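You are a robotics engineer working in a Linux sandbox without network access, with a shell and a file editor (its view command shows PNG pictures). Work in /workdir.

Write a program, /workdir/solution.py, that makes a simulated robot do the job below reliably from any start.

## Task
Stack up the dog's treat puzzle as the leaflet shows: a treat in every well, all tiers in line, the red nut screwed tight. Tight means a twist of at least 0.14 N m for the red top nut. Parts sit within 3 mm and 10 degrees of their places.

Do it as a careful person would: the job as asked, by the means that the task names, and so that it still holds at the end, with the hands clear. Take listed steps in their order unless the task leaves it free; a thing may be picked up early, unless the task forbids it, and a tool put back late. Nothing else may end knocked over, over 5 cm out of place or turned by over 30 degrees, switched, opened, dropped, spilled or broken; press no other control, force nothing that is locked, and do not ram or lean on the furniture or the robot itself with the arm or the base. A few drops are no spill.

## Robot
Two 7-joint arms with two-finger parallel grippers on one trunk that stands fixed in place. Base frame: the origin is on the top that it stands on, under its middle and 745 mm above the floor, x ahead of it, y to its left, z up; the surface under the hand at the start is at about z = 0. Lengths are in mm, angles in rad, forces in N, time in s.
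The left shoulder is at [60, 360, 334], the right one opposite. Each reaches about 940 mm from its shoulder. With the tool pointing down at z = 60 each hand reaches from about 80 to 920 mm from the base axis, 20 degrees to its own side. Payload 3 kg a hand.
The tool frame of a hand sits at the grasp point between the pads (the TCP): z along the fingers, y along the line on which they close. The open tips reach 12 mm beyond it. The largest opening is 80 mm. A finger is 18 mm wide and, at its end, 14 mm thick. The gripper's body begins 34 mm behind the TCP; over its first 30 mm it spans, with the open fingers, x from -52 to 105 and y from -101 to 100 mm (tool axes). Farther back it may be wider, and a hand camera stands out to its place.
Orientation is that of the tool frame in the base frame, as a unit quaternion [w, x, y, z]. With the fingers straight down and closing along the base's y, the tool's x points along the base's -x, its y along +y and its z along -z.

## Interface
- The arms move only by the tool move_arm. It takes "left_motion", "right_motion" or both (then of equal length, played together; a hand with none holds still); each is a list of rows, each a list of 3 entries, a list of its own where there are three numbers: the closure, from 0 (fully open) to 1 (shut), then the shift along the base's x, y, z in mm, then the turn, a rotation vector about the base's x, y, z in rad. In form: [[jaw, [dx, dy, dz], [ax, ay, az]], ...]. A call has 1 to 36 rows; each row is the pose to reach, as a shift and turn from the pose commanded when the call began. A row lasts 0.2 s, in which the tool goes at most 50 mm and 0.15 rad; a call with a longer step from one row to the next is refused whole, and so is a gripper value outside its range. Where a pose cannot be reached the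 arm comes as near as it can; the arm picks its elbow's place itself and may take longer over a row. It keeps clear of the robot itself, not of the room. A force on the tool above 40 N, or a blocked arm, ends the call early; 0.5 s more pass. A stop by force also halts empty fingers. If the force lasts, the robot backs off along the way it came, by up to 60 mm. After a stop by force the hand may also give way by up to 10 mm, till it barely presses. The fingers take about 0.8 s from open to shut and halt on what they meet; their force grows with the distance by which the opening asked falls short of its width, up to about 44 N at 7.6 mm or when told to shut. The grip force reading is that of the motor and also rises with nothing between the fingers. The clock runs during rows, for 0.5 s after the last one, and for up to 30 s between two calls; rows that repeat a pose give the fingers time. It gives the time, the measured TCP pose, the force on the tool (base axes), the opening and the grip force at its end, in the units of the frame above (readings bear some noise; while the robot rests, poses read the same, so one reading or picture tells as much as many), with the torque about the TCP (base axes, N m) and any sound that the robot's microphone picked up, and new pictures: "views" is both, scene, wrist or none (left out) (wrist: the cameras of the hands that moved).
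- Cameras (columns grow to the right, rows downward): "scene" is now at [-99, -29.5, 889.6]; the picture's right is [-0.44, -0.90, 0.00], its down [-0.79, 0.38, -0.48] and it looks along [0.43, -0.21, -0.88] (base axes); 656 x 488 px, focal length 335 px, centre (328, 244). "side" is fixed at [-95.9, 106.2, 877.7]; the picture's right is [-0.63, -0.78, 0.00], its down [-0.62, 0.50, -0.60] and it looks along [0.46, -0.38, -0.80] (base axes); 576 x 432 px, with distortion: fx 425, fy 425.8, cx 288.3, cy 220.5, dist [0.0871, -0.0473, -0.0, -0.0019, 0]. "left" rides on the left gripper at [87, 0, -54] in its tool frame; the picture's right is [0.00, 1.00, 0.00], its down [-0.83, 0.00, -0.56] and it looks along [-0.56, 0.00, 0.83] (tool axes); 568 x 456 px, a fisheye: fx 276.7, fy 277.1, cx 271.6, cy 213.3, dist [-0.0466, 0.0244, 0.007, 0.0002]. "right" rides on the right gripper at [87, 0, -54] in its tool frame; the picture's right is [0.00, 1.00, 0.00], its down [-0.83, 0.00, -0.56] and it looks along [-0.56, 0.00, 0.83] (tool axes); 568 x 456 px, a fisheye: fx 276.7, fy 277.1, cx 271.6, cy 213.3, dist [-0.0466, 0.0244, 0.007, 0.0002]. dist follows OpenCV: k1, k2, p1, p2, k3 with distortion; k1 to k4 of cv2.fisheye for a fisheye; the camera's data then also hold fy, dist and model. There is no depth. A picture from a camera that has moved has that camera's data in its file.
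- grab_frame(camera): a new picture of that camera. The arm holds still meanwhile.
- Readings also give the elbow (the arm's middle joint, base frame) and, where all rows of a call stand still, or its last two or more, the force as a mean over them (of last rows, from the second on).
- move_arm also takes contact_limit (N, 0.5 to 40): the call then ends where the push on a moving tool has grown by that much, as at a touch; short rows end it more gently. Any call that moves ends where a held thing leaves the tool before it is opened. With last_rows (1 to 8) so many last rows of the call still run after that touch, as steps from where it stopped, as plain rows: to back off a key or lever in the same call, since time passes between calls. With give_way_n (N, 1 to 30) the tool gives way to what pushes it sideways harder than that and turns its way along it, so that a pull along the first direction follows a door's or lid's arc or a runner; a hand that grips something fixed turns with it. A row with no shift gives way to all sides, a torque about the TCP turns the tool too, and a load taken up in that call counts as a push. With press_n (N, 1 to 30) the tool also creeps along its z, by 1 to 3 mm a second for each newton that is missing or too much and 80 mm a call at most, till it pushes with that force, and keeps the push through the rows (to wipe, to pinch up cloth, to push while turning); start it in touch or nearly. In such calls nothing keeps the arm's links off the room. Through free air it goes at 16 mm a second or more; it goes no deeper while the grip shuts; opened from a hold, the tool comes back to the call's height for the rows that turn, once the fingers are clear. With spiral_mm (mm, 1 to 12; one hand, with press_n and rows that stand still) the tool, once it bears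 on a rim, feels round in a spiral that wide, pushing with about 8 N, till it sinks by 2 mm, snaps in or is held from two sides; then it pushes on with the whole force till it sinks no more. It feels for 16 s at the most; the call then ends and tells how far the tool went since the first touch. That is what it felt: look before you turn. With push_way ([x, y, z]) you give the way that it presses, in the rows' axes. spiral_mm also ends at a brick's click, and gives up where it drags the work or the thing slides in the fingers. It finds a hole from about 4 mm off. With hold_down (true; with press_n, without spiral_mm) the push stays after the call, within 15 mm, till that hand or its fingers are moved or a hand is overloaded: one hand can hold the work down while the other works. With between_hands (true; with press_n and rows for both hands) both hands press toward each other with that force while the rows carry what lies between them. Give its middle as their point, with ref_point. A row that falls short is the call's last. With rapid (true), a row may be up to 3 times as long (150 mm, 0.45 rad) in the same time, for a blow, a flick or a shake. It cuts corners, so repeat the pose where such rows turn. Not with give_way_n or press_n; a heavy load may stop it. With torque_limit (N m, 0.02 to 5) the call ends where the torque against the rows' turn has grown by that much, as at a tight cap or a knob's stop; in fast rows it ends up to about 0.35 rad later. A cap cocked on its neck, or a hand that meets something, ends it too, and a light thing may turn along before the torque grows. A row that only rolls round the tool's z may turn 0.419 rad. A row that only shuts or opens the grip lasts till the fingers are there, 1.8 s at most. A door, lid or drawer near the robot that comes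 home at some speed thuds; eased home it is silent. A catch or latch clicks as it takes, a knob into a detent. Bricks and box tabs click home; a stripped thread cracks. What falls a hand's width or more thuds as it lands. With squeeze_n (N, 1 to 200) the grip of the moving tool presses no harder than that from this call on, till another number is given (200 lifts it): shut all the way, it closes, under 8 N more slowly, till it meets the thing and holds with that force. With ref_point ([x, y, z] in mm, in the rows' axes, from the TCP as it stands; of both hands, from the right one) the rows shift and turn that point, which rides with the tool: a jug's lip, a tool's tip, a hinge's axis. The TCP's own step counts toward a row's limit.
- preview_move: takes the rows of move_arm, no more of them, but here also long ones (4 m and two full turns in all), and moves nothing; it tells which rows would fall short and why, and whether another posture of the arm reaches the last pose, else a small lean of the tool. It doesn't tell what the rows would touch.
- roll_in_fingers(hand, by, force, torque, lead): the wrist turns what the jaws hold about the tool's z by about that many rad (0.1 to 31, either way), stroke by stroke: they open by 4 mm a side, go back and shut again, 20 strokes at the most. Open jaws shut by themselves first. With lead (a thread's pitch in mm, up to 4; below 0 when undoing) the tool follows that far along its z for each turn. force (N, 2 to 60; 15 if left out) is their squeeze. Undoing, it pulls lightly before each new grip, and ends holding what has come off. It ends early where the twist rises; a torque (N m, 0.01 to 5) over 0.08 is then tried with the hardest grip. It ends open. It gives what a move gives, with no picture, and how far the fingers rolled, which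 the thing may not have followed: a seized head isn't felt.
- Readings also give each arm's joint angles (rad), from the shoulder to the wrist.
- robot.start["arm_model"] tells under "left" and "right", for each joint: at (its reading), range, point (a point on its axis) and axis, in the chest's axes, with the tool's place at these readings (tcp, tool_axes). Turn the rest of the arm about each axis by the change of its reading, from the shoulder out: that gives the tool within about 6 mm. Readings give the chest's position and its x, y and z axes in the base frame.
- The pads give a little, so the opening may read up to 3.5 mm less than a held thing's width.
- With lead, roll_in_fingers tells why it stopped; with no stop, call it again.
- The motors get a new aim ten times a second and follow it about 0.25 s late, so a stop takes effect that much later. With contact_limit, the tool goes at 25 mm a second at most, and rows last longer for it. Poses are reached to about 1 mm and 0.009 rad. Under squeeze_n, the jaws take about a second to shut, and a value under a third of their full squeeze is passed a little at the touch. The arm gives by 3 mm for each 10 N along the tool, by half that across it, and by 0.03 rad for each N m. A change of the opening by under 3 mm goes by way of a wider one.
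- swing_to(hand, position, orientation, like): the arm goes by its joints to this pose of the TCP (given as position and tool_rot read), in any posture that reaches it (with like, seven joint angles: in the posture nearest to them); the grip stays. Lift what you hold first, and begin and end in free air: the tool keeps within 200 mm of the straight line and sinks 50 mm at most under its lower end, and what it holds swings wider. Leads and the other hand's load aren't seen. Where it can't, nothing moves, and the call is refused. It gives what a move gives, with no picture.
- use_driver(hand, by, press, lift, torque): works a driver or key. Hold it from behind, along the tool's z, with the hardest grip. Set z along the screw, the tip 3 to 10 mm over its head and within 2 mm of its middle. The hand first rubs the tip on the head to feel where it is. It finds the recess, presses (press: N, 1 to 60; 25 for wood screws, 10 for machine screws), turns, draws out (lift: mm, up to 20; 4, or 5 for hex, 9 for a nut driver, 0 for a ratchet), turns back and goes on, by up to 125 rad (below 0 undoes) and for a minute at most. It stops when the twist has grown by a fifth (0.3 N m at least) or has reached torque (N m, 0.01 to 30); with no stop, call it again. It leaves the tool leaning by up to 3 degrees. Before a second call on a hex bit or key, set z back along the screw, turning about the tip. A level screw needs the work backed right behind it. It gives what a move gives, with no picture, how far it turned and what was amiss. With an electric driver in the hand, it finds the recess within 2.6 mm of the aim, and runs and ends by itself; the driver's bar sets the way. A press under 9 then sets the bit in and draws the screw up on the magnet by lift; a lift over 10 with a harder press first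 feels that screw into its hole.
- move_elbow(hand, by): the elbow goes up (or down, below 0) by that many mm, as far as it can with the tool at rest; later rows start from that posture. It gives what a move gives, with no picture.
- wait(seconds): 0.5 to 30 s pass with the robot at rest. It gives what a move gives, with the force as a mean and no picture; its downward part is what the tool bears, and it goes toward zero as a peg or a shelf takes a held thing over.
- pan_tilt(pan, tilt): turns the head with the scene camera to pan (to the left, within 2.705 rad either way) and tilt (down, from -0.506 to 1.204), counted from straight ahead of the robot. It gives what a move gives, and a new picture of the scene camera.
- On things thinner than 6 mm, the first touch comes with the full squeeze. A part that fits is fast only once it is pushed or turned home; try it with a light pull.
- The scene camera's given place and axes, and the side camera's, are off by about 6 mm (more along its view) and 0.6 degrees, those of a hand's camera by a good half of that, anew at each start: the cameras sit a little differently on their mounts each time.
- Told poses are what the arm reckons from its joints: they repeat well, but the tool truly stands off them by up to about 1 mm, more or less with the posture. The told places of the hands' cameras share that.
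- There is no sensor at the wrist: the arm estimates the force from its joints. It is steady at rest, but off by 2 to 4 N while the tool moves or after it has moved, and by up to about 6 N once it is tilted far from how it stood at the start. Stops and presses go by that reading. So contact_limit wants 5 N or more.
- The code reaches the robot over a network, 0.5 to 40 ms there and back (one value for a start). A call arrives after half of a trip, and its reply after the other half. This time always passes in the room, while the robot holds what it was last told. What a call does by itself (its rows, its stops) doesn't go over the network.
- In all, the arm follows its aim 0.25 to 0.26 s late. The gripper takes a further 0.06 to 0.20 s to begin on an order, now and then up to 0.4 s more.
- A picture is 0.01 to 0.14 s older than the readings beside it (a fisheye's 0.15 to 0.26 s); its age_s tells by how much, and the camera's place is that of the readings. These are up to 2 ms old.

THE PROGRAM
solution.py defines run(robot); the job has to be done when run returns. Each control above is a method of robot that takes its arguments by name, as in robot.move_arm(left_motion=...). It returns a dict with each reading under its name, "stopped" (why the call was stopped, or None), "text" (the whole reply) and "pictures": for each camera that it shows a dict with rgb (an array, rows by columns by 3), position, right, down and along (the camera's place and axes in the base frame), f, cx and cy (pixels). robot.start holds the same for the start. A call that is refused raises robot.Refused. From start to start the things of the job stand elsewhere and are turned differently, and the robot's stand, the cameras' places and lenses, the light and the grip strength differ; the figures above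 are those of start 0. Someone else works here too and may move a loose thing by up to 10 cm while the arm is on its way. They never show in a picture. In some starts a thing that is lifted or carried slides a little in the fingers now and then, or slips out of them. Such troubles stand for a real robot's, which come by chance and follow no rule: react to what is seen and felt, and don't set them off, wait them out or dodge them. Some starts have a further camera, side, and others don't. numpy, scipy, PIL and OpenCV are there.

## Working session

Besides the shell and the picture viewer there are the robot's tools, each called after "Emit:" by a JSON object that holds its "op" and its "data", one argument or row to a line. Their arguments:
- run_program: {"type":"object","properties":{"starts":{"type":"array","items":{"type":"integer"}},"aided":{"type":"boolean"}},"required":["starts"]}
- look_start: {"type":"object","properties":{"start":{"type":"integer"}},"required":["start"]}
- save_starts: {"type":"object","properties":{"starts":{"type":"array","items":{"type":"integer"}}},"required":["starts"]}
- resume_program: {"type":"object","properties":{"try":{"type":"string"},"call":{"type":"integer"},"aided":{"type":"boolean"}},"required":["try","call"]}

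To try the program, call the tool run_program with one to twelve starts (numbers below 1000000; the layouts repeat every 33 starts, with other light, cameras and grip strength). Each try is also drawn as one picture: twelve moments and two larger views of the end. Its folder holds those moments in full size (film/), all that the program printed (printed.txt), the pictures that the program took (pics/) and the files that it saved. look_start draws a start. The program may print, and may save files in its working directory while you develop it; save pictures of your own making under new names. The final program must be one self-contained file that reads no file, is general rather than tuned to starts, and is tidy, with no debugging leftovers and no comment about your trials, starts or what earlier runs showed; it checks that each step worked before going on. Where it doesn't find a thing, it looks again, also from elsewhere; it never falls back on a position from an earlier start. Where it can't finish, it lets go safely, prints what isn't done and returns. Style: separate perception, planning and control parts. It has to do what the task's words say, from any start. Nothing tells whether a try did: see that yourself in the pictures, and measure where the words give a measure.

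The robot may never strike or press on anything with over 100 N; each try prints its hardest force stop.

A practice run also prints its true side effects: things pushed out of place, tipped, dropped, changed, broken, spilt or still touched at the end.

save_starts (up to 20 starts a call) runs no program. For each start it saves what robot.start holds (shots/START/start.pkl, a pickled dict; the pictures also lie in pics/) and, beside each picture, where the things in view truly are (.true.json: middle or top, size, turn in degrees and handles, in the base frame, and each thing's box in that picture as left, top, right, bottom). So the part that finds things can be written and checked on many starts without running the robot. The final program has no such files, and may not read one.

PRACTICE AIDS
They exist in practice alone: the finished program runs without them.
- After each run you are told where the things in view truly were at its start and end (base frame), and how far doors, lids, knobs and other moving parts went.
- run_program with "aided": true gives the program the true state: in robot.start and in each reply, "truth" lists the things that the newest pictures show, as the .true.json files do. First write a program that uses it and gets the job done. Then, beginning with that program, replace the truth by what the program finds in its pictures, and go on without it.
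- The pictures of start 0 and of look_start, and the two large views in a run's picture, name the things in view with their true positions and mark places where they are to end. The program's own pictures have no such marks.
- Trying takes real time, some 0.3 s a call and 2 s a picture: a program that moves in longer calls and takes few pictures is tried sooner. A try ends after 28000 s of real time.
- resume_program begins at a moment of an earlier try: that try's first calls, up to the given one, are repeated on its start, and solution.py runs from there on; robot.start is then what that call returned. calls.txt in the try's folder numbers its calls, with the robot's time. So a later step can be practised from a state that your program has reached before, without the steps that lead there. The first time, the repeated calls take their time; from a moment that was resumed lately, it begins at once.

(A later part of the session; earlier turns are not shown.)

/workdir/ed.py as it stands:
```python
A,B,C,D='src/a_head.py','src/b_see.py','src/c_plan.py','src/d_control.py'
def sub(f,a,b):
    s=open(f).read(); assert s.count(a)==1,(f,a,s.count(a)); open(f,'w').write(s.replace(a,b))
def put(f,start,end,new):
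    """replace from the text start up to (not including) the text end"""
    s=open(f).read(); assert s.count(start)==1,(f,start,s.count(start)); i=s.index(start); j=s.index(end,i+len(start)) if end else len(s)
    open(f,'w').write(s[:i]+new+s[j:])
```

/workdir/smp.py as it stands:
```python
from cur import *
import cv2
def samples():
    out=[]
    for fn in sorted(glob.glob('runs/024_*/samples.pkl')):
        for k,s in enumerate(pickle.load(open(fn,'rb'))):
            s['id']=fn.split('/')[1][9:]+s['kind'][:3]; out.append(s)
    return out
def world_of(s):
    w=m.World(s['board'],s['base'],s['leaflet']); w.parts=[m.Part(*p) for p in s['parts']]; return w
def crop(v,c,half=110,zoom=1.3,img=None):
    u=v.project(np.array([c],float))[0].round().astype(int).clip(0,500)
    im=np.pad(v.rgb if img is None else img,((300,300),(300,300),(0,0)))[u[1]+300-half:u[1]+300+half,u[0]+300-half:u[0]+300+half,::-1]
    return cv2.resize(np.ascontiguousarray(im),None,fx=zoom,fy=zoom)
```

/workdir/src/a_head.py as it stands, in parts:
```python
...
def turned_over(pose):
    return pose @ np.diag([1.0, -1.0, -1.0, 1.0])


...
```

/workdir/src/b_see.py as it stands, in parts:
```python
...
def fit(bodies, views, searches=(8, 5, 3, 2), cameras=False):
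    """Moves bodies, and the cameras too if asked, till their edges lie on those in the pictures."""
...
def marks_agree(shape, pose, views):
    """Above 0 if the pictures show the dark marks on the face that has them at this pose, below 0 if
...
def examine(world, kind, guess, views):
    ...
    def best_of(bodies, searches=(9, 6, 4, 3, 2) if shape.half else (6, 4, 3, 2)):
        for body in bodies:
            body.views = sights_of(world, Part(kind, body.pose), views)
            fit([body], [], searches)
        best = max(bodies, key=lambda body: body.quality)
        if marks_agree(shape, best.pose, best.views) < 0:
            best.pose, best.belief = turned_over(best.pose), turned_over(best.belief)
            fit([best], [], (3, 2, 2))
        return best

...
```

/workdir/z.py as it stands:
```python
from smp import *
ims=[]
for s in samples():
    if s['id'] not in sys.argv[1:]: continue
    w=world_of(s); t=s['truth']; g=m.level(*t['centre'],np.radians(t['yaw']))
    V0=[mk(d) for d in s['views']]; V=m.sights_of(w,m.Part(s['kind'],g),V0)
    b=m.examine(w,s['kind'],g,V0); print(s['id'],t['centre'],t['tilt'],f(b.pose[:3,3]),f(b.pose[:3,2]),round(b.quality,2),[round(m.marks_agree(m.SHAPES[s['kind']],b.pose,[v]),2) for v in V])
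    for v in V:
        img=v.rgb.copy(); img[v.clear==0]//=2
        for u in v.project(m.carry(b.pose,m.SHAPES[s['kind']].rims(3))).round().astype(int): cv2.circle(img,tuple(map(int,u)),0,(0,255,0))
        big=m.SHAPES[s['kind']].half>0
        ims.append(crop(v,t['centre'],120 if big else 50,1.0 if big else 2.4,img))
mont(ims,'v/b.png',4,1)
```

View /workdir/v/b.png

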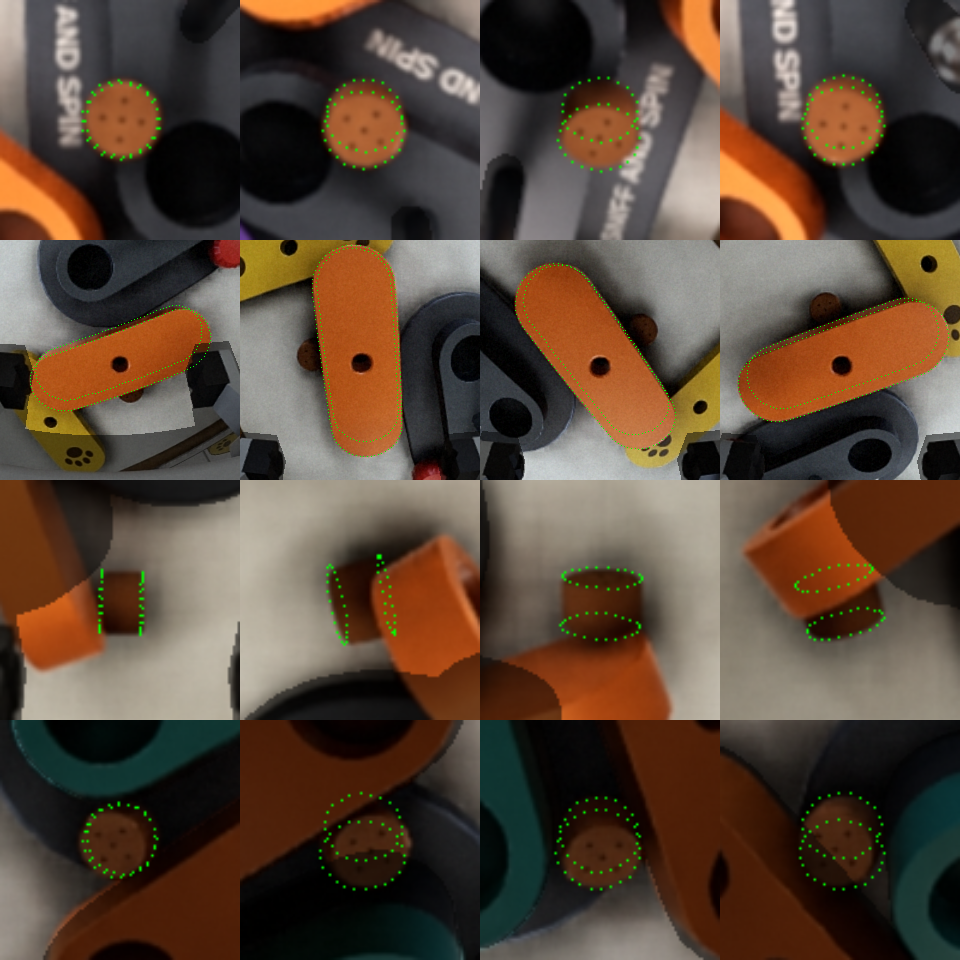

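```bash
cd /workdir && python3 - <<'E'
from ed import *
sub(B,'''        if marks_agree(shape, best.pose, best.views) < 0:
            best.pose, best.belief = turned_over(best.pose), turned_over(best.belief)
            fit([best], [], (3, 2, 2))
''','''        if marks_agree(shape, best.pose, views) < 0:
            best.pose, best.belief = turned_over(best.pose), turned_over(best.belief)
            fit([best], [], searches)
''')
E
python3 t_drop.py all; python3 t_drop.py three;  python3 z.py 23red 25red 16red 12red
```

```text
0tre BAD 4 [-100.5 -94.0 -40.1] tilt 90/0 q 0.49 4.9s
12tea BAD 4 [ 0.4  0.2  0.8] tilt 165/172 q 0.67 2.7s
16tre NOT FOUND 90 [np.float64(0.28)]
20tre BAD 4 [-108.5 -79.9 -9.8] tilt 38/20 q 0.73 2.6s
9pur BAD 4 [ 0.2 -1.7  0.3] tilt 153/165 q 0.71 2.6s
bad 5
0tre BAD 3 [-101.0 -93.9 -40.1] tilt 90/0 q 0.47 3.4s
12red BAD 3 [ 0.4 -1.1  1.4] tilt 44/0 q 0.69 3.7s
12tea BAD 3 [ 0.4  1.1  0.7] tilt 147/172 q 0.81 2.0s
12pur NOT FOUND 1 []
16tre NOT FOUND 90 [np.float64(0.3)]
20tre BAD 3 [ 1.0 -1.4 -1.1] tilt 90/20 q 0.56 1.3s
23red BAD 3 [-0.4 -0.0  1.1] tilt 42/1 q 0.56 2.3s
9pur BAD 3 [ 0.1 -1.8 -0.6] tilt 152/165 q 0.71 2.0s
bad 8
12red [347.0, -190.0, 33.0] 0 [347.3 -190.8 35.3] [-0.2  0.0  1.0] 0.74 [np.float64(0.99), np.float64(0.91), np.float64(0.97), 0.0]
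16red [332.0, -256.0, 77.0] 1 [332.1 -256.1 77.0] [-0.0  0.0  1.0] 0.63 [np.float64(1.0), np.float64(0.96), np.float64(0.83), np.float64(0.96)]
23red [295.0, -213.0, 99.0] 1 [294.6 -213.2 99.2] [ 0.0  0.0  1.0] 0.43 [np.float64(1.0), np.float64(0.83), np.float64(0.96), np.float64(0.96)]
25red [383.0, -309.0, 55.0] 3 [382.3 -308.7 55.0] [-0.0 -0.0  1.0] 0.64 [np.float64(1.0), np.float64(0.96), np.float64(0.84), np.float64(0.84)]
```

View /workdir/v/b.png

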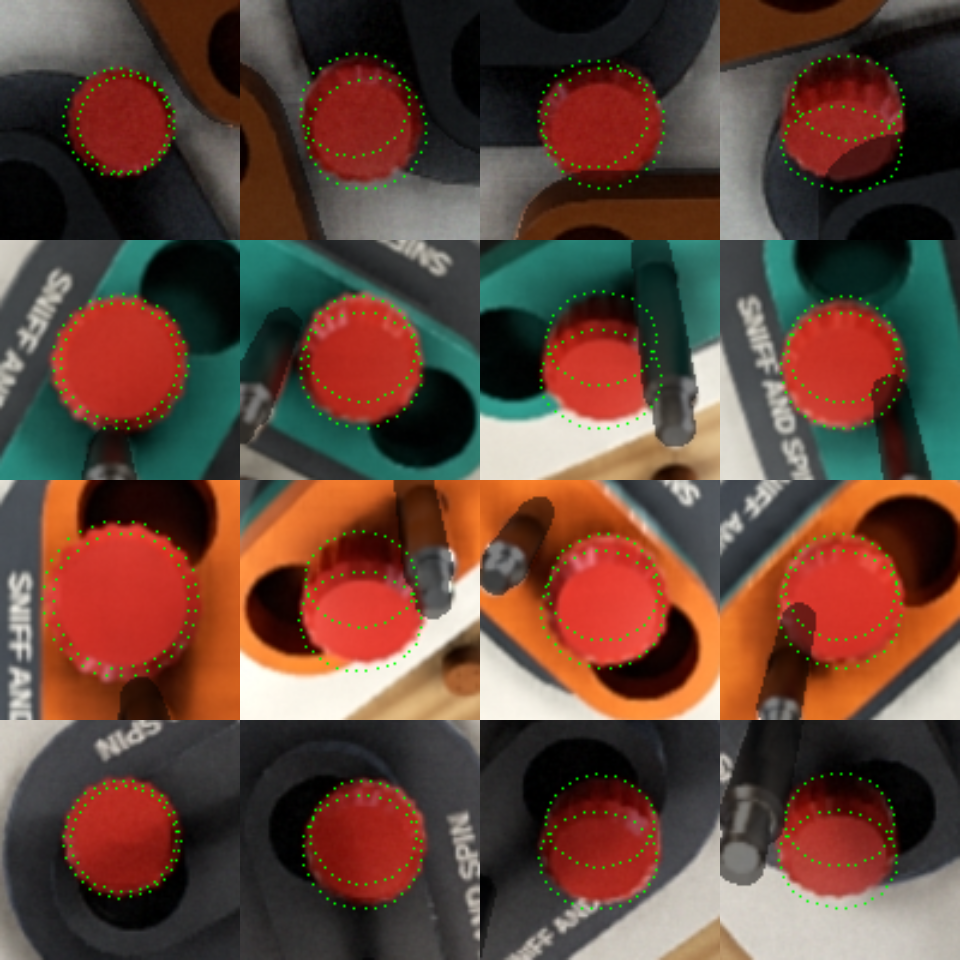

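```bash
cd /workdir && ls && wc -l src/*.py src_023/*.py && cat build.sh && cat ed.py
```

```text
__pycache__
a_self.py
a_self2.py
all.txt
build.sh
cam.py
collect.py
colstat.py
crop.py
cur.py
d1.py
d2.py
d3.py
dbgplan.py
devlog.py
devsee.py
devworld.py
ed.py
exp1.py
exp2.py
exp3.py
exp_self.py
final.py
geo1.py
geo2.py
kin0.py
kin1.py
lg.py
lib0.py
lib1.py
mont.py
ovl.py
p0.txt
p1.txt
pall.sh
pics
plantest.py
pp.sh
rp.py
runs
shots
showlog.py
sl.py
slips.py
smp.py
solution.py
src
src_023
start0
t_cal.py
t_collect.py
t_drop.py
t_ev.py
t_map.py
t_nut.py
t_ovl.py
t_slab.py
t_stage.py
t_survey.py
t_treat.py
tools_truth.py
v
why.py
z.py
   331 src/a_head.py
   642 src/b_see.py
   685 src/c_plan.py
   548 src/d_control.py
   317 src_023/a_head.py
   582 src_023/b_see.py
   685 src_023/c_plan.py
   548 src_023/d_control.py
  4338 total
#!/bin/bash
# build.sh [final] | build.sh RUN CALL
cd /workdir
cat src/a_head.py src/b_see.py src/c_plan.py src/d_control.py > final.py
if [ "$1" = final ]; then cp final.py solution.py; else cat final.py devlog.py > solution.py; fi
if [ -n "$2" ]; then echo "_REPLAY=('$1',$2)" >> solution.py; fi
if [ -n "$EXP" ]; then cat $EXP >> solution.py; fi
python3 -m py_compile solution.py; python3 -m pyflakes final.py 2>/dev/null
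A,B,C,D='src/a_head.py','src/b_see.py','src/c_plan.py','src/d_control.py'
def sub(f,a,b):
    s=open(f).read(); assert s.count(a)==1,(f,a,s.count(a)); open(f,'w').write(s.replace(a,b))
def put(f,start,end,new):
    """replace from the text start up to (not including) the text end"""
    s=open(f).read(); assert s.count(start)==1,(f,start,s.count(start)); i=s.index(start); j=s.index(end,i+len(start)) if end else len(s)
    open(f,'w').write(s[:i]+new+s[j:])
```

```bash
cd /workdir && cat src/a_head.py && sed -n 1,330p src/b_see.py
```

```text
"""Stacks the dog's treat puzzle on its base and screws the red nut tight.

Lengths are in mm and angles in rad. A pose is a 4 x 4 matrix, in the robot's base frame unless
it says otherwise. The file has four parts: the things, perception, planning and control.
"""
import copy
from collections import deque
from dataclasses import dataclass, field
from functools import cache
from itertools import product

import cv2
import numpy as np
from scipy.ndimage import gaussian_filter1d, maximum_filter
from scipy.spatial.distance import cdist
from scipy.spatial.transform import Rotation

HANDS = ("left", "right")
UP = np.array([0.0, 0.0, 1.0])
CAMERA_PLACE, CAMERA_AXIS = np.array([87.0, 0, -54]), np.array([-0.56, 0, 0.83])  # in the tool's frame


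# ======================================================================================
# Geometry and the things of the job
# ======================================================================================

def frame(rotation=None, position=(0, 0, 0)):
    pose = np.eye(4)
    if rotation is not None:
        pose[:3, :3] = rotation
    pose[:3, 3] = position
    return pose


def shift(x=0.0, y=0.0, z=0.0):
    return frame(None, (x, y, z))


def turn(vector):
    return Rotation.from_rotvec(vector).as_matrix()


def turn_between(start, end):
    """The rotation vector, in base axes, that takes one pose's axes to another's."""
    return Rotation.from_matrix(end[:3, :3] @ start[:3, :3].T).as_rotvec()


def about_z(angle):
    c, s, o = np.cos(angle), np.sin(angle), np.zeros(np.shape(angle))
    return np.stack([c, -s, o, s, c, o, o, o, o + 1], -1).reshape(np.shape(angle) + (3, 3))


def about_y(angle):
    c, s, o = np.cos(angle), np.sin(angle), np.zeros(np.shape(angle))
    return np.stack([c, o, s, o, o + 1, o, -s, o, c], -1).reshape(np.shape(angle) + (3, 3))


def level(x, y, z, yaw=0.0):
    return frame(about_z(yaw), (x, y, z))


def raised(pose, by):
    return shift(z=by) @ pose


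def at_height(pose, z):
    return raised(pose, z - pose[2, 3])


def inverse(pose):
    return frame(pose[:3, :3].T, -pose[:3, :3].T @ pose[:3, 3])


def carry(pose, points):
    return np.asarray(points, float) @ pose[:3, :3].T + pose[:3, 3]


def unit(vectors):
    return vectors / np.maximum(np.linalg.norm(vectors, axis=-1, keepdims=True), 1e-9)


def yaw_of(pose):
    return np.arctan2(pose[1, 0], pose[0, 0])


def tilt_of(pose):
    return np.arccos(np.clip(pose[2, 2], -1, 1))


def turned_over(pose):
    return pose @ np.diag([1.0, -1.0, -1.0, 1.0])


def apart(one, other):
    """The level distance between two poses."""
    return np.linalg.norm(one[:2, 3] - other[:2, 3])


def wrap(angle, period=2 * np.pi):
    return (angle + period / 2) % period - period / 2


@dataclass(frozen=True)
class Prism:
    """A slab with round corners, centred on its frame and long along x; a disc if half is 0."""
    half: float  # of the straight stretch along x
    radius: float
    height: float
    openings: tuple = ()  # (x, radius) of the wells and holes in its top
    half_across: float = 0.0
    bevels: tuple = ((0, 0), (0, 0))  # (inset, height) at its foot and at its top
    underside: tuple = ()  # the openings in it

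    def profile(self):
        """(inset, z) of each rim, from the foot up."""
        (foot_inset, foot), (top_inset, top) = self.bevels
        end = self.height / 2
        return [*dict.fromkeys([(foot_inset, -end), (0, foot - end), (0, end - top), (top_inset, end)])]

    def outline(self, spacing):
        """Points round the outline at z = 0, and their outward normals."""
        count = 2 * max(4, round(np.pi * self.radius / spacing / 2))
        angles = (np.arange(count) + 0.5) * np.pi / count - np.pi / 2
        normals = [np.stack([np.cos(angles), np.sin(angles), 0 * angles], 1)]
        points = [normals[0] * self.radius + np.sign(normals[0]) * (self.half, self.half_across, 0)]
        for axis, half, beside in ((0, self.half, self.half_across), (1, self.half_across, self.half)):
            count = int(2 * half / spacing)
            along = half * (1 - (2 * np.arange(count) + 1) / max(count, 1))
            normals.append(np.tile(np.eye(3)[1 - axis], (count, 1)))
            points.append(np.outer(along, np.eye(3)[axis]) + normals[-1] * (beside + self.radius))
        points, normals = np.vstack(points), np.vstack(normals)
        return np.vstack([points, -points]), np.vstack([normals, -normals])

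    def rims(self, spacing=6.0):
        points = self.outline(spacing)[0]
        return np.vstack([points + UP * self.height / 2, points - UP * self.height / 2])

    def outside(self, points):
        """How far points in its frame lie outside the outline, seen along z."""
        x, y = np.abs(points[..., 0]) - self.half, np.abs(points[..., 1]) - self.half_across
        return np.hypot(np.maximum(x, 0), np.maximum(y, 0)) + np.minimum(np.maximum(x, y), 0) - self.radius

    def skin(self, spacing=6.0):
        """Points on the rims, round the waist and over both faces."""
        xs = np.arange(-self.half - self.radius, self.half + self.radius, spacing * 1.5)
        grid = np.array([(x, y, 0.0) for x in xs for y in xs])
        face = grid[self.outside(grid) < -2]
        lift = UP * self.height / 2
        return np.vstack([self.rims(spacing), self.outline(spacing)[0], face + lift, face - lift])


WELL_X, WELL_RADIUS, WELL_DEPTH, HOLE_RADIUS = 53.0, 18.0, 18.0, 6.5
WELLS = ((-WELL_X, WELL_RADIUS), (WELL_X, WELL_RADIUS))
HOLE = ((0, HOLE_RADIUS),)
TREAT = Prism(0, 11.9, 15, bevels=((1.5, 1.5), (1.5, 1.5)))
TIER = Prism(53, 27, 22, WELLS + HOLE, underside=HOLE)
COVER = Prism(53, 27, 14, HOLE, underside=HOLE)
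NUT = Prism(0, 17.3, 22.5, bevels=((2.5, 3), (3.8, 5.2)), underside=((0, 4.3),))
NUT_PITCH = 1.25

# The base's frame lies in the middle of its underside.
PLATE = Prism(40, 60, 10)
BOSS = Prism(53, 27, 24, WELLS)
POST = Prism(0, 6, 79)
STUD = Prism(0, 4, 14)
BOSS_TOP = PLATE.height + BOSS.height
POST_TOP = BOSS_TOP + POST.height + STUD.height
BASE = ((PLATE, shift(z=PLATE.height / 2)),
        (BOSS, shift(z=BOSS_TOP - BOSS.height / 2)),
        (POST, shift(z=BOSS_TOP + POST.height / 2)),
        (STUD, shift(z=POST_TOP - STUD.height / 2)))

# The board's frame lies in the middle of its top.
BOARD = Prism(310, 0, 10, half_across=155)

# The leaflet's frame lies in the middle of its lower edge, with y toward its back.
LEAFLET_WIDTH, LEAFLET_LEAN, LEAFLET_HEIGHT, LEAFLET_DEPTH = 420.0, 136.0, 265.0, 193.0
SHEET = Prism(LEAFLET_WIDTH / 2, 0, 1, half_across=np.hypot(LEAFLET_LEAN, LEAFLET_HEIGHT) / 2)
SHEET_PLACE = frame(turn((np.arctan2(LEAFLET_HEIGHT, LEAFLET_LEAN), 0, 0)),
                    (0, LEAFLET_LEAN / 2, LEAFLET_HEIGHT / 2))

SHAPES = {"treat": TREAT, "teal": TIER, "orange": TIER, "purple": TIER, "yellow": COVER, "red": NUT}
TITLES = {"treat": "treat", "teal": "teal tier", "orange": "orange tier", "purple": "purple tier",
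          "yellow": "yellow cover", "red": "red nut"}


@dataclass(eq=False)
class Part:
    kind: str
    pose: np.ndarray
    seated: bool = False
    views: list = field(default_factory=list)  # the pictures that show it as it lies now

    @property
    def shape(self):
        return SHAPES[self.kind]

    @property
    def foot(self):
        return carry(self.pose, self.shape.rims())[:, 2].min()


@dataclass
class Load:
    """A part between the fingers."""
    hand: str
    part: Part
    in_hand: np.ndarray  # its pose in the tool's frame
    square: bool  # whether it sits true enough to be seated
    sightings: list = field(default_factory=list)  # its pose in the tool's frame, by each picture so far


@dataclass(frozen=True)
class Step:
    """One picture of the leaflet: a kind of part, and its middle in the base's frame."""
    kind: str
    x: float
    z: float


def leaflet_steps():
    steps, top = [], BOSS_TOP
    for kind in ("teal", "orange", "purple", "yellow"):
        steps += [Step("treat", x, top - WELL_DEPTH + TREAT.height / 2) for x in (-WELL_X, WELL_X)]
        steps.append(Step(kind, 0.0, top + SHAPES[kind].height / 2))
        top += SHAPES[kind].height
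    return steps + [Step("red", 0.0, top + NUT.height / 2)]


@dataclass
class World:
    """What is known of the things on the table."""
    board: np.ndarray
    base: np.ndarray
    leaflet: np.ndarray
    parts: list = field(default_factory=list)
    load: Load = None

    def lacking(self, kind):
        """How many parts of a kind are not accounted for."""
        known = self.parts + ([self.load.part] if self.load else [])
        return sum(step.kind == kind for step in leaflet_steps()) - sum(part.kind == kind for part in known)

    def off_board(self, points):
        """How far points lie outside the board's outline; below 0 over it."""
        return BOARD.outside(carry(inverse(self.board), points))

    def ground(self, points, margin=0.0):
        return np.where(self.off_board(points) < margin, BOARD.height, 0.0)

    def support(self, points):
        """The height at which a small part would rest: on the ground, the base, a slab or in a well."""
        heights = self.ground(points)
        for shape, pose in self.solids():
            if shape.half:
                local = carry(inverse(pose), points)
                off_well = np.hypot(np.abs(local[..., 0]) - WELL_X, local[..., 1])
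                top = pose[2, 3] + shape.height / 2 - WELL_DEPTH * (off_well < 12) * (shape in (TIER, BOSS))
                heights = np.maximum(heights, top * (shape.outside(local) < 0))
        return heights

    def top_slab(self):
        """The uppermost tier or cover on the base, or None."""
        slabs = [part for part in self.parts if part.seated and part.shape.half]
        return max(slabs, key=lambda part: part.pose[2, 3], default=None)

    def twist(self):
        """How far the uppermost slab is out of line with the base."""
        slab = self.top_slab()
        return wrap(yaw_of(slab.pose) - yaw_of(self.base), np.pi) if slab else 0.0

    def seat(self, step):
        return self.base @ level(0, 0, step.z, self.twist() if step.x else 0.0) @ shift(step.x)

    def move_base(self, pose):
        for part in self.parts:
            if part.seated:
                part.pose = pose @ inverse(self.base) @ part.pose
        self.base = pose

    def solids(self):
        """(prism, pose) of the base's pieces and of the parts."""
        return [(shape, self.base @ place) for shape, place in BASE] + [(part.shape, part.pose) for part in self.parts]

    def post(self):
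        return self.solids()[2:4]

    def occluders(self, part, eye):
        """The solids beside a part that may hide it from an eye, or be taken for it."""
        rims = carry(part.pose, part.shape.rims(12))
        rays = rims + unit(eye - rims) * np.arange(6, 150, 6)[:, None, None]
        found = []
        for shape, pose in self.solids():
            local = carry(inverse(pose), rays)
            between = ((shape.outside(local) < 3) & (np.abs(local[..., 2]) < shape.height / 2)).any()
            confusing = (shape is TREAT or not part.shape.half) and pose[2, 3] + shape.height / 2 > rims[:, 2].min() + 3
            if (between or confusing) and shape.outside(carry(inverse(pose), part.pose[:3, 3])) > 0:
                found.append((shape, pose))
        return found

    def off_base(self, part):
        """How far a part's middle lies outside the base's outline."""
        return PLATE.outside(carry(inverse(self.base), part.pose[:3, 3]))

    def loose(self, kind=None):
        return [part for part in self.parts if not part.seated and kind in (None, part.kind)]


FINGER_REACH = 12.0
FULL_OPENING = 80.0
HAND_BOXES = np.array([  # lowest and highest corner, in the tool's frame
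    [(-24, -102, -108), (24, 102, -34)],  # body
    [(-56, -17, -85), (-24, 17, -47)],  # plug
    [(68, -16, -90), (106, 16, -48)],  # camera
    [(24, -12, -110), (70, 12, -78)],  # its stalk
    [(-44, -44, -170), (44, 44, -104)],  # wrist
    [(-28, -100, -160), (28, 100, -104)],  # its handle and cable
], float)
BOX_CORNERS = np.array([(i, j, k) for i in (0, 1) for j in (0, 1) for k in (0, 1)])


def hand_boxes(opening):
    side = opening / 2
    fingers = [[(-9, side, -6), (9, side + 14.5, FINGER_REACH)],
               [(-11, side, -34), (11, side + 26, -6)]]
    mirrored = [[(low[0], -high[1], low[2]), (high[0], -low[1], high[2])] for low, high in fingers]
    return np.concatenate([fingers, mirrored, HAND_BOXES])


def box_corners(boxes):
    return np.stack([boxes[:, BOX_CORNERS[:, i], i] for i in range(3)], -1)


# ======================================================================================
# Perception
# ======================================================================================

def ramp(values, low, high):
    return np.clip((values - low) / (high - low), 0, 1)


class Unknown:
    """A pose to be fitted, with a first belief: its spread in shift and turn along given axes."""

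    def __init__(self, pose, spread, axes=None):
        self.pose, self.belief = pose.copy(), pose.copy()
        self.spread = np.asarray(spread, float)
        self.axes = np.eye(3) if axes is None else axes

    def prior(self):
        """The belief's information matrix, and the step that would lead back to it."""
        axes = np.kron(np.eye(2), self.axes)
        back = np.r_[self.belief[:3, 3] - self.pose[:3, 3], turn_between(self.pose, self.belief)]
        return axes @ np.diag(self.spread ** -2) @ axes.T, back

    def step(self, change):
        self.pose = frame(turn(change[3:]) @ self.pose[:3, :3], self.pose[:3, 3] + change[:3])


class Camera:
    """What is learned of one camera: how it really sits on its mount, and its white."""

    def __init__(self):
        self.mount = Unknown(np.eye(4), (3, 3, 5, 0.006, 0.006, 0.006))
        self.white = np.full(3, 200.0)


class View:
    """One picture with its geometry, and colour layers that run from 0 to 1."""
    LENS_CIRCLE, HAND_ROW = 278, 378

    def __init__(self, picture, camera, tool=None, opening=None):
        self.rgb, self.camera, self.tool = np.asarray(picture["rgb"]), camera, tool
        axes = np.array([picture["right"], picture["down"], picture["along"]], float).T
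        self.told = frame(Rotation.from_matrix(axes).as_matrix(), picture["position"])
        self.focal = np.array([picture["f"], picture.get("fy", picture["f"])])
        self.centre = np.array([picture["cx"], picture["cy"]])
        self.fisheye = picture["dist"] if picture.get("model") == "fisheye" else None
        self.sway = Unknown(np.eye(4), (0.4, 0.4, 0.4, 0.001, 0.001, 0.001))  # of the arm, off its readings
        self.white, self.opening, self.layers = camera.white, opening, {}
        self.mask_hand()

    def mask_hand(self):
        self.clear = np.zeros(self.rgb.shape[:2], np.uint8)
        self.clear[2:-2, 2:-2] = 1
        if self.tool is not None:
            rows, columns = np.indices(self.clear.shape)
            x, y = columns - self.centre[0], rows - self.centre[1]
            self.clear[(np.hypot(x, y) > self.LENS_CIRCLE) | (rows > self.HAND_ROW - x * x / 900)] = 0
            for corners in box_corners(hand_boxes(self.opening)[:4]):
                self.blot(self.clear, carry(self.tool, corners))

    @property
    def pose(self):
        return self.told @ self.camera.mount.pose @ self.sway.pose

    def project(self, points):
        local = carry(inverse(self.pose), points)
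        if self.fisheye is None:
            return local[..., :2] / np.maximum(local[..., 2:], 1.0) * self.focal + self.centre
        off_axis = np.maximum(np.hypot(local[..., 0], local[..., 1]), 1e-9)
        angle = np.arctan2(off_axis, local[..., 2])
        bent = angle * np.polyval([*self.fisheye[::-1], 1], np.minimum(angle, 1.3) ** 2)
        return local[..., :2] * (bent / off_axis)[..., None] * self.focal + self.centre

    def blot(self, mask, points):
        """Sets a mask to 0 over the outline of a convex thing."""
        pixels = np.clip(self.project(points), -5000, 5000).round().astype(np.int32)
        cv2.fillConvexPoly(mask, cv2.convexHull(pixels), 0)

    def without(self, solids):
        """A copy in which these (prism, pose) pairs are masked out."""
        view = copy.copy(self)
        view.clear = self.clear.copy()
        for shape, pose in solids:
            self.blot(view.clear, carry(pose, shape.rims()))
        return view

    @staticmethod
    def read(image, pixels, smooth=True):
        flat = np.clip(pixels, -9, 9999).reshape(-1, pixels.shape[-2], 2).astype(np.float32)
        values = cv2.remap(image, flat, None, cv2.INTER_LINEAR if smooth else cv2.INTER_NEAREST)
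        return values.reshape(pixels.shape[:-1] + image.shape[2:])

    def sees(self, points):
        return self.read(self.clear, self.project(points), smooth=False) > 0

    def balance(self, board=None):
        """Takes white from the board, or else from what is brightest in the picture."""
        if board is None:
            colours = self.rgb[self.clear > 0][::7].astype(float)
        else:
            points = carry(board, np.mgrid[-295:296:8, -140:141:8, :1].reshape(3, -1).T)
            pixels = self.project(points)[self.sees(points)]
            count, _ = np.histogramdd(pixels, (36, 30), ((0, 660), (0, 490)))
            colours = self.read(self.rgb, pixels).astype(float) if (count > 0).sum() > 40 else np.zeros((0, 3))
        colours = colours[np.ptp(np.log(colours + 5), axis=1) < 0.4]
        if len(colours) > 30:
            brightness = colours.min(1)
            low, high = np.percentile(brightness, (70, 95) if board is None else (45, 90))
            self.white = self.camera.white = np.median(colours[(brightness >= low) & (brightness <= high)], 0)
            self.layers.clear()

    def layer(self, name, pixels):
        """The values of a colour layer at these pixels."""
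        if not self.layers:
            self.layers.update(colour_layers(self.rgb, self.white))
        return self.read(self.layers[name], pixels) / np.float32(255)


def colour_layers(rgb, white):
    """How much each pixel looks like each thing, from 0 to 255. Wood, treats and the orange tier share
    their hue, and are told apart by how red they are for their brightness."""
    logs = np.log(cv2.GaussianBlur(rgb / np.float32(white), (0, 0), 0.8) + 0.04)
    red, yellow, light = logs[..., 0] - logs[..., 1], logs[..., 1] - logs[..., 2], logs.mean(2)
    hue, strength = np.degrees(np.arctan2(yellow, red)), np.hypot(red, yellow)

    def hued(middle, width, least):
        return ramp(np.abs(wrap(hue - middle, 360)), width + 5, width - 5) * ramp(strength, 0.6 * least, 1.4 * least)

    over_wood = red - np.interp(light, (-1.5, -0.7, -0.3, 0.1), (0.36, 0.28, 0.21, 0.09))
    over_treat = red - np.interp(light, (-1.5, -0.8, -0.4, 0.0), (0.68, 0.50, 0.32, 0.10))
    warm = hued(47, 19, 0.25) * ramp(over_wood, 0.03, 0.19)
    grey = ramp(strength, 0.24, 0.12)
    layers = {
        "teal": hued(180, 35, 0.25), "purple": hued(-60, 28, 0.18), "yellow": hued(84, 13, 0.5),
        "red": hued(6, 18, 0.5), "treat": warm, "orange": warm * ramp(over_treat, -0.12, 0.1),
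        "wood": hued(55, 22, 0.2) * (1 - warm), "pale": grey * ramp(light, -1.0, -0.6),
        "dark": ramp(strength, 0.4, 0.25) * ramp(light, -0.3, -0.8),
    }
    light = np.int16(255 * light)
    return {"light": light, "shade": -light, **{name: np.uint8(255 * layer) for name, layer in layers.items()}}


# ---- fitting outlines ----

class Body(Unknown):
    """A rigid thing to be fitted: (prism, its place in the thing, colour layer) for each piece."""

    def __init__(self, pieces, pose, spread, axes=None, views=None):
        super().__init__(pose, spread, axes)
        self.pieces, self.views = pieces, views
        self.quality, self.seen = 0.0, 0.0


def prism_edges(shape, pose, eye, layer, spacing):
    """(layer, points, tangents, outward directions) for the edges of a prism that an eye sees.
    Across each edge, going outward, the layer's value falls."""
    eye = carry(inverse(pose), eye)
    points, normals = shape.outline(spacing)
    tangents = np.cross(UP, normals)
    profile = shape.profile()
    slopes = [(0, -1), *[(z1 - z0, in1 - in0) for (in0, z0), (in1, z1) in zip(profile, profile[1:])], (0, 1)]
    faces = [unit(normals * out + UP * up) for out, up in slopes]
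    edges = []
    for (inset, z), below, above in zip(profile, faces, faces[1:]):
        rim = points - normals * inset + UP * z
        outline = (((eye - rim) * below).sum(1) > 0) != (((eye - rim) * above).sum(1) > 0)
        edges.append((layer, rim[outline], tangents[outline], (below + above)[outline]))
    if not shape.half and np.hypot(*eye[:2]) > shape.radius:
        foot, top = (z for inset, z in profile if not inset)
        zs = np.arange(foot + 1.5, top - 1, spacing)
        for way in (1, -1):
            normal = about_z(np.arctan2(eye[1], eye[0]) + way * np.arccos(shape.radius / np.hypot(*eye[:2])))[:, 0]
            line = normal * shape.radius + np.outer(zs, UP)
            edges.append((layer, line, 0 * line + UP, 0 * line + normal))
    if abs(eye[2]) > shape.height / 2:
        for x, radius in shape.openings if eye[2] > 0 else shape.underside:
            ring, normals = Prism(0, radius, 0).outline(spacing)
            middle = (x, 0, np.sign(eye[2]) * shape.height / 2)
            edges.append(("shade", ring + middle, np.cross(UP, normals), normals))
    axes = pose[:3, :3].T
    return [(name, carry(pose, where), along @ axes, out @ axes) for name, where, along, out in edges if len(where)]


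def find_edges(view, layer, points, tangents, outward, search):
    """Looks across predicted edges. For those in sight it gives the points, how the picture
    position answers to their shift, the distance to the edge found (px), and its strength."""
    both = view.project(points + np.vstack([np.zeros(3), np.eye(3)])[:, None] * 0.5)
    pixels, slopes = both[0], (both[1:] - both[0]).transpose(1, 2, 0) * 2
    along = unit(np.einsum("nij,nj->ni", slopes, tangents))
    normals = along[:, ::-1] * (1, -1)
    answer = np.einsum("ni,nij->nj", normals, slopes)
    sign = np.where((answer * outward).sum(1) < 0, -1.0, 1.0)[:, None]
    normals, answer = normals * sign, answer * sign
    offsets = np.arange(-search - 3, search + 3.1, 0.5)
    lines = pixels[:, None] + offsets[:, None] * normals[:, None]
    clear = view.read(view.clear, lines, smooth=False) > 0
    seen = clear[:, np.abs(offsets) <= 2].all(1)
    if not seen.any():
        return points[:0], answer[:0], offsets[:0], offsets[:0]
    lines, clear = lines[seen], clear[seen]
    values = view.layer(layer, lines)
    fall = np.clip(np.roll(values, 5, 1) - np.roll(values, -5, 1), 0, 1)
    colours = np.sqrt(view.read(view.rgb, lines) / view.white)
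    change = np.linalg.norm(gaussian_filter1d(colours, 1.8, axis=1, order=1), axis=2)
    score = change * np.minimum(fall, 0.4) * clear * (np.abs(offsets) <= search)
    best = np.clip((score / (1 + (offsets / search) ** 2)).argmax(1), 1, len(offsets) - 2)
    rows = np.arange(len(best))
    before, at, after = (change[rows, best + k] for k in (-1, 0, 1))
    nudge = np.clip((after - before) / np.maximum(2 * (2 * at - before - after), 1e-6), -1, 1) * 0.5
    strength = ramp(fall[rows, best], 0.08, 0.35) * (score[rows, best] > 0)
    return points[seen], answer[seen], offsets[best] + nudge, strength


def fit(bodies, views, searches=(8, 5, 3, 2), cameras=False):
    """Moves bodies, and the cameras too if asked, till their edges lie on those in the pictures."""
    unknowns = list(bodies)
    if cameras:
        unknowns += [*{view.camera.mount for view in views}, *(view.sway for view in views)]
    slots = {unknown: slice(6 * k, 6 * k + 6) for k, unknown in enumerate(unknowns)}
    for search in searches:
        information, pull = np.zeros((6 * len(unknowns),) * 2), np.zeros(6 * len(unknowns))
        for body in bodies:
            agreeing = expected = seen = 0.0
            for view in body.views or views:
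                eye = view.pose[:3, 3]
                spacing = max(2.0, np.linalg.norm(body.pose[:3, 3] - eye) / 85)
                for shape, place, layer in body.pieces:
                    wide = 3 if shape.half > 100 else 1
                    for name, *edge in prism_edges(shape, body.pose @ place, eye, layer, spacing * wide):
                        points, answer, distance, strength = find_edges(view, name, *edge, search)
                        weight = strength / (1 + (distance / (0.2 + 0.3 * search)) ** 2) ** 1.5
                        rows = np.zeros((len(points), len(pull)))
                        rows[:, slots[body]] = np.c_[answer, np.cross(points - body.pose[:3, 3], answer)]
                        if cameras:
                            axes = view.told[:3, :3]
                            rows[:, slots[view.camera.mount]] = rows[:, slots[view.sway]] = -np.c_[
                                answer @ axes, np.cross(points - eye, answer) @ axes]
                        information += rows.T @ (rows * weight[:, None]) * 0.5
                        pull += rows.T @ (weight * distance) * 0.5
                        agreeing += (strength * np.exp(-(distance / 1.3) ** 2)).sum()
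                        expected, seen = expected + len(edge[0]), seen + len(points)
            body.quality, body.seen = agreeing / max(seen, 12), seen / max(expected, 1)
        for unknown in unknowns:
            slot, (prior, back) = slots[unknown], unknown.prior()
            information[slot, slot] += prior
            pull[slot] += prior @ back
        change = np.linalg.solve(information, pull)
        for unknown in unknowns:
            unknown.step(change[slots[unknown]])


LYING = (30, 30, 0.1, 0.001, 0.001, 0.5)  # the spread of a thing that lies flat on a known surface


def board_body(pose):
    return Body([(BOARD, shift(z=-BOARD.height / 2), "pale")], pose, LYING)


def leaflet_body(pose):
    return Body([(SHEET, SHEET_PLACE, "pale")], pose, LYING)


def base_body(pose, bare=True):
    wells = [(BOSS, BASE[1][1], "dark")] if bare else []
    return Body([(PLATE, BASE[0][1], "dark")] + wells, pose, LYING)


def part_body(kind, pose, spread=LYING, axes=None):
    return Body([(SHAPES[kind], np.eye(4), kind)], pose, spread, axes)


# ---- searching from above ----

class Plan:
    """A raster over the table, onto which pictures are laid as if seen from straight above."""

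    def __init__(self, centre, reach, step):
        self.step = step
        offsets = np.arange(-reach, reach + step, step, dtype=float)
        xs, ys = np.meshgrid(centre[0] + offsets, centre[1] + offsets)
        self.points = np.stack([xs, ys, 0 * xs], -1)

    def lay(self, views, layer, heights, masks=None):
        """The mean of a layer over the views, at the given heights; near views count for more."""
        points = self.points + np.multiply.outer(heights, UP)
        total, weights = 0.0, 1e-3
        for k, view in enumerate(views):
            pixels = view.project(points)
            weight = view.read(view.clear if masks is None else masks[k], pixels, smooth=False)
            weight = weight * (300 / np.linalg.norm(points - view.pose[:3, 3], axis=-1)) ** 3
            total, weights = total + weight * view.layer(layer, pixels), weights + weight
        return (total / weights).astype(np.float32)

    def match(self, image, zones, reach, yaws):
        """For each cell the best score of a pattern over the yaws, and that yaw. zones gives
        (weight, mask) pairs for points in the pattern's frame."""
        offsets = np.arange(-(reach // self.step), reach // self.step + 1) * self.step
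        xs, ys = np.meshgrid(offsets, offsets)
        scores = []
        for yaw in yaws:
            local = np.stack([xs, ys, 0 * xs], -1) @ about_z(yaw)
            kernel = sum(weight * mask / mask.sum() for weight, mask in zones(local))
            scores.append(cv2.filter2D(image, -1, kernel.astype(np.float32), borderType=cv2.BORDER_CONSTANT))
        return np.max(scores, 0), np.asarray(yaws)[np.argmax(scores, 0)]

    def peaks(self, match, least, count=1):
        """(score, level pose at z = 0) of the best matches."""
        score, yaw = match
        cells = np.argwhere((score == maximum_filter(score, int(22 / self.step) | 1)) & (score > least))
        cells = sorted(map(tuple, cells), key=lambda cell: -score[cell])[:count]
        return [(score[cell], level(*self.points[cell], yaw[cell])) for cell in cells]

    def find(self, image, shape, ring, least, count=1, allowed=True):
        """Where an image is high inside a shape's outline and low in a ring round it."""
        def zones(local):
            outside = shape.outside(local)
            return (1, outside < -1), (-1, (outside > 4) & (outside < 4 + ring))

        reach = np.hypot(shape.half, shape.half_across) + shape.radius + ring + 4
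        turns = int(np.clip(shape.half / 1.7, 1, 60))
        score, yaw = self.match(image, zones, reach, np.arange(turns) * np.pi / turns)
        return self.peaks((score * allowed, yaw), least, count)


def find_stage(view):
    """The board, the base and the leaflet, roughly, from a picture of the head camera; or None."""
    view.balance()
    eye, axis = view.pose[:3, 3], view.pose[:3, 2]
    plan = Plan(eye + axis * min(eye[2] / max(-axis[2], 0.1), 1100), 750, 5)
```

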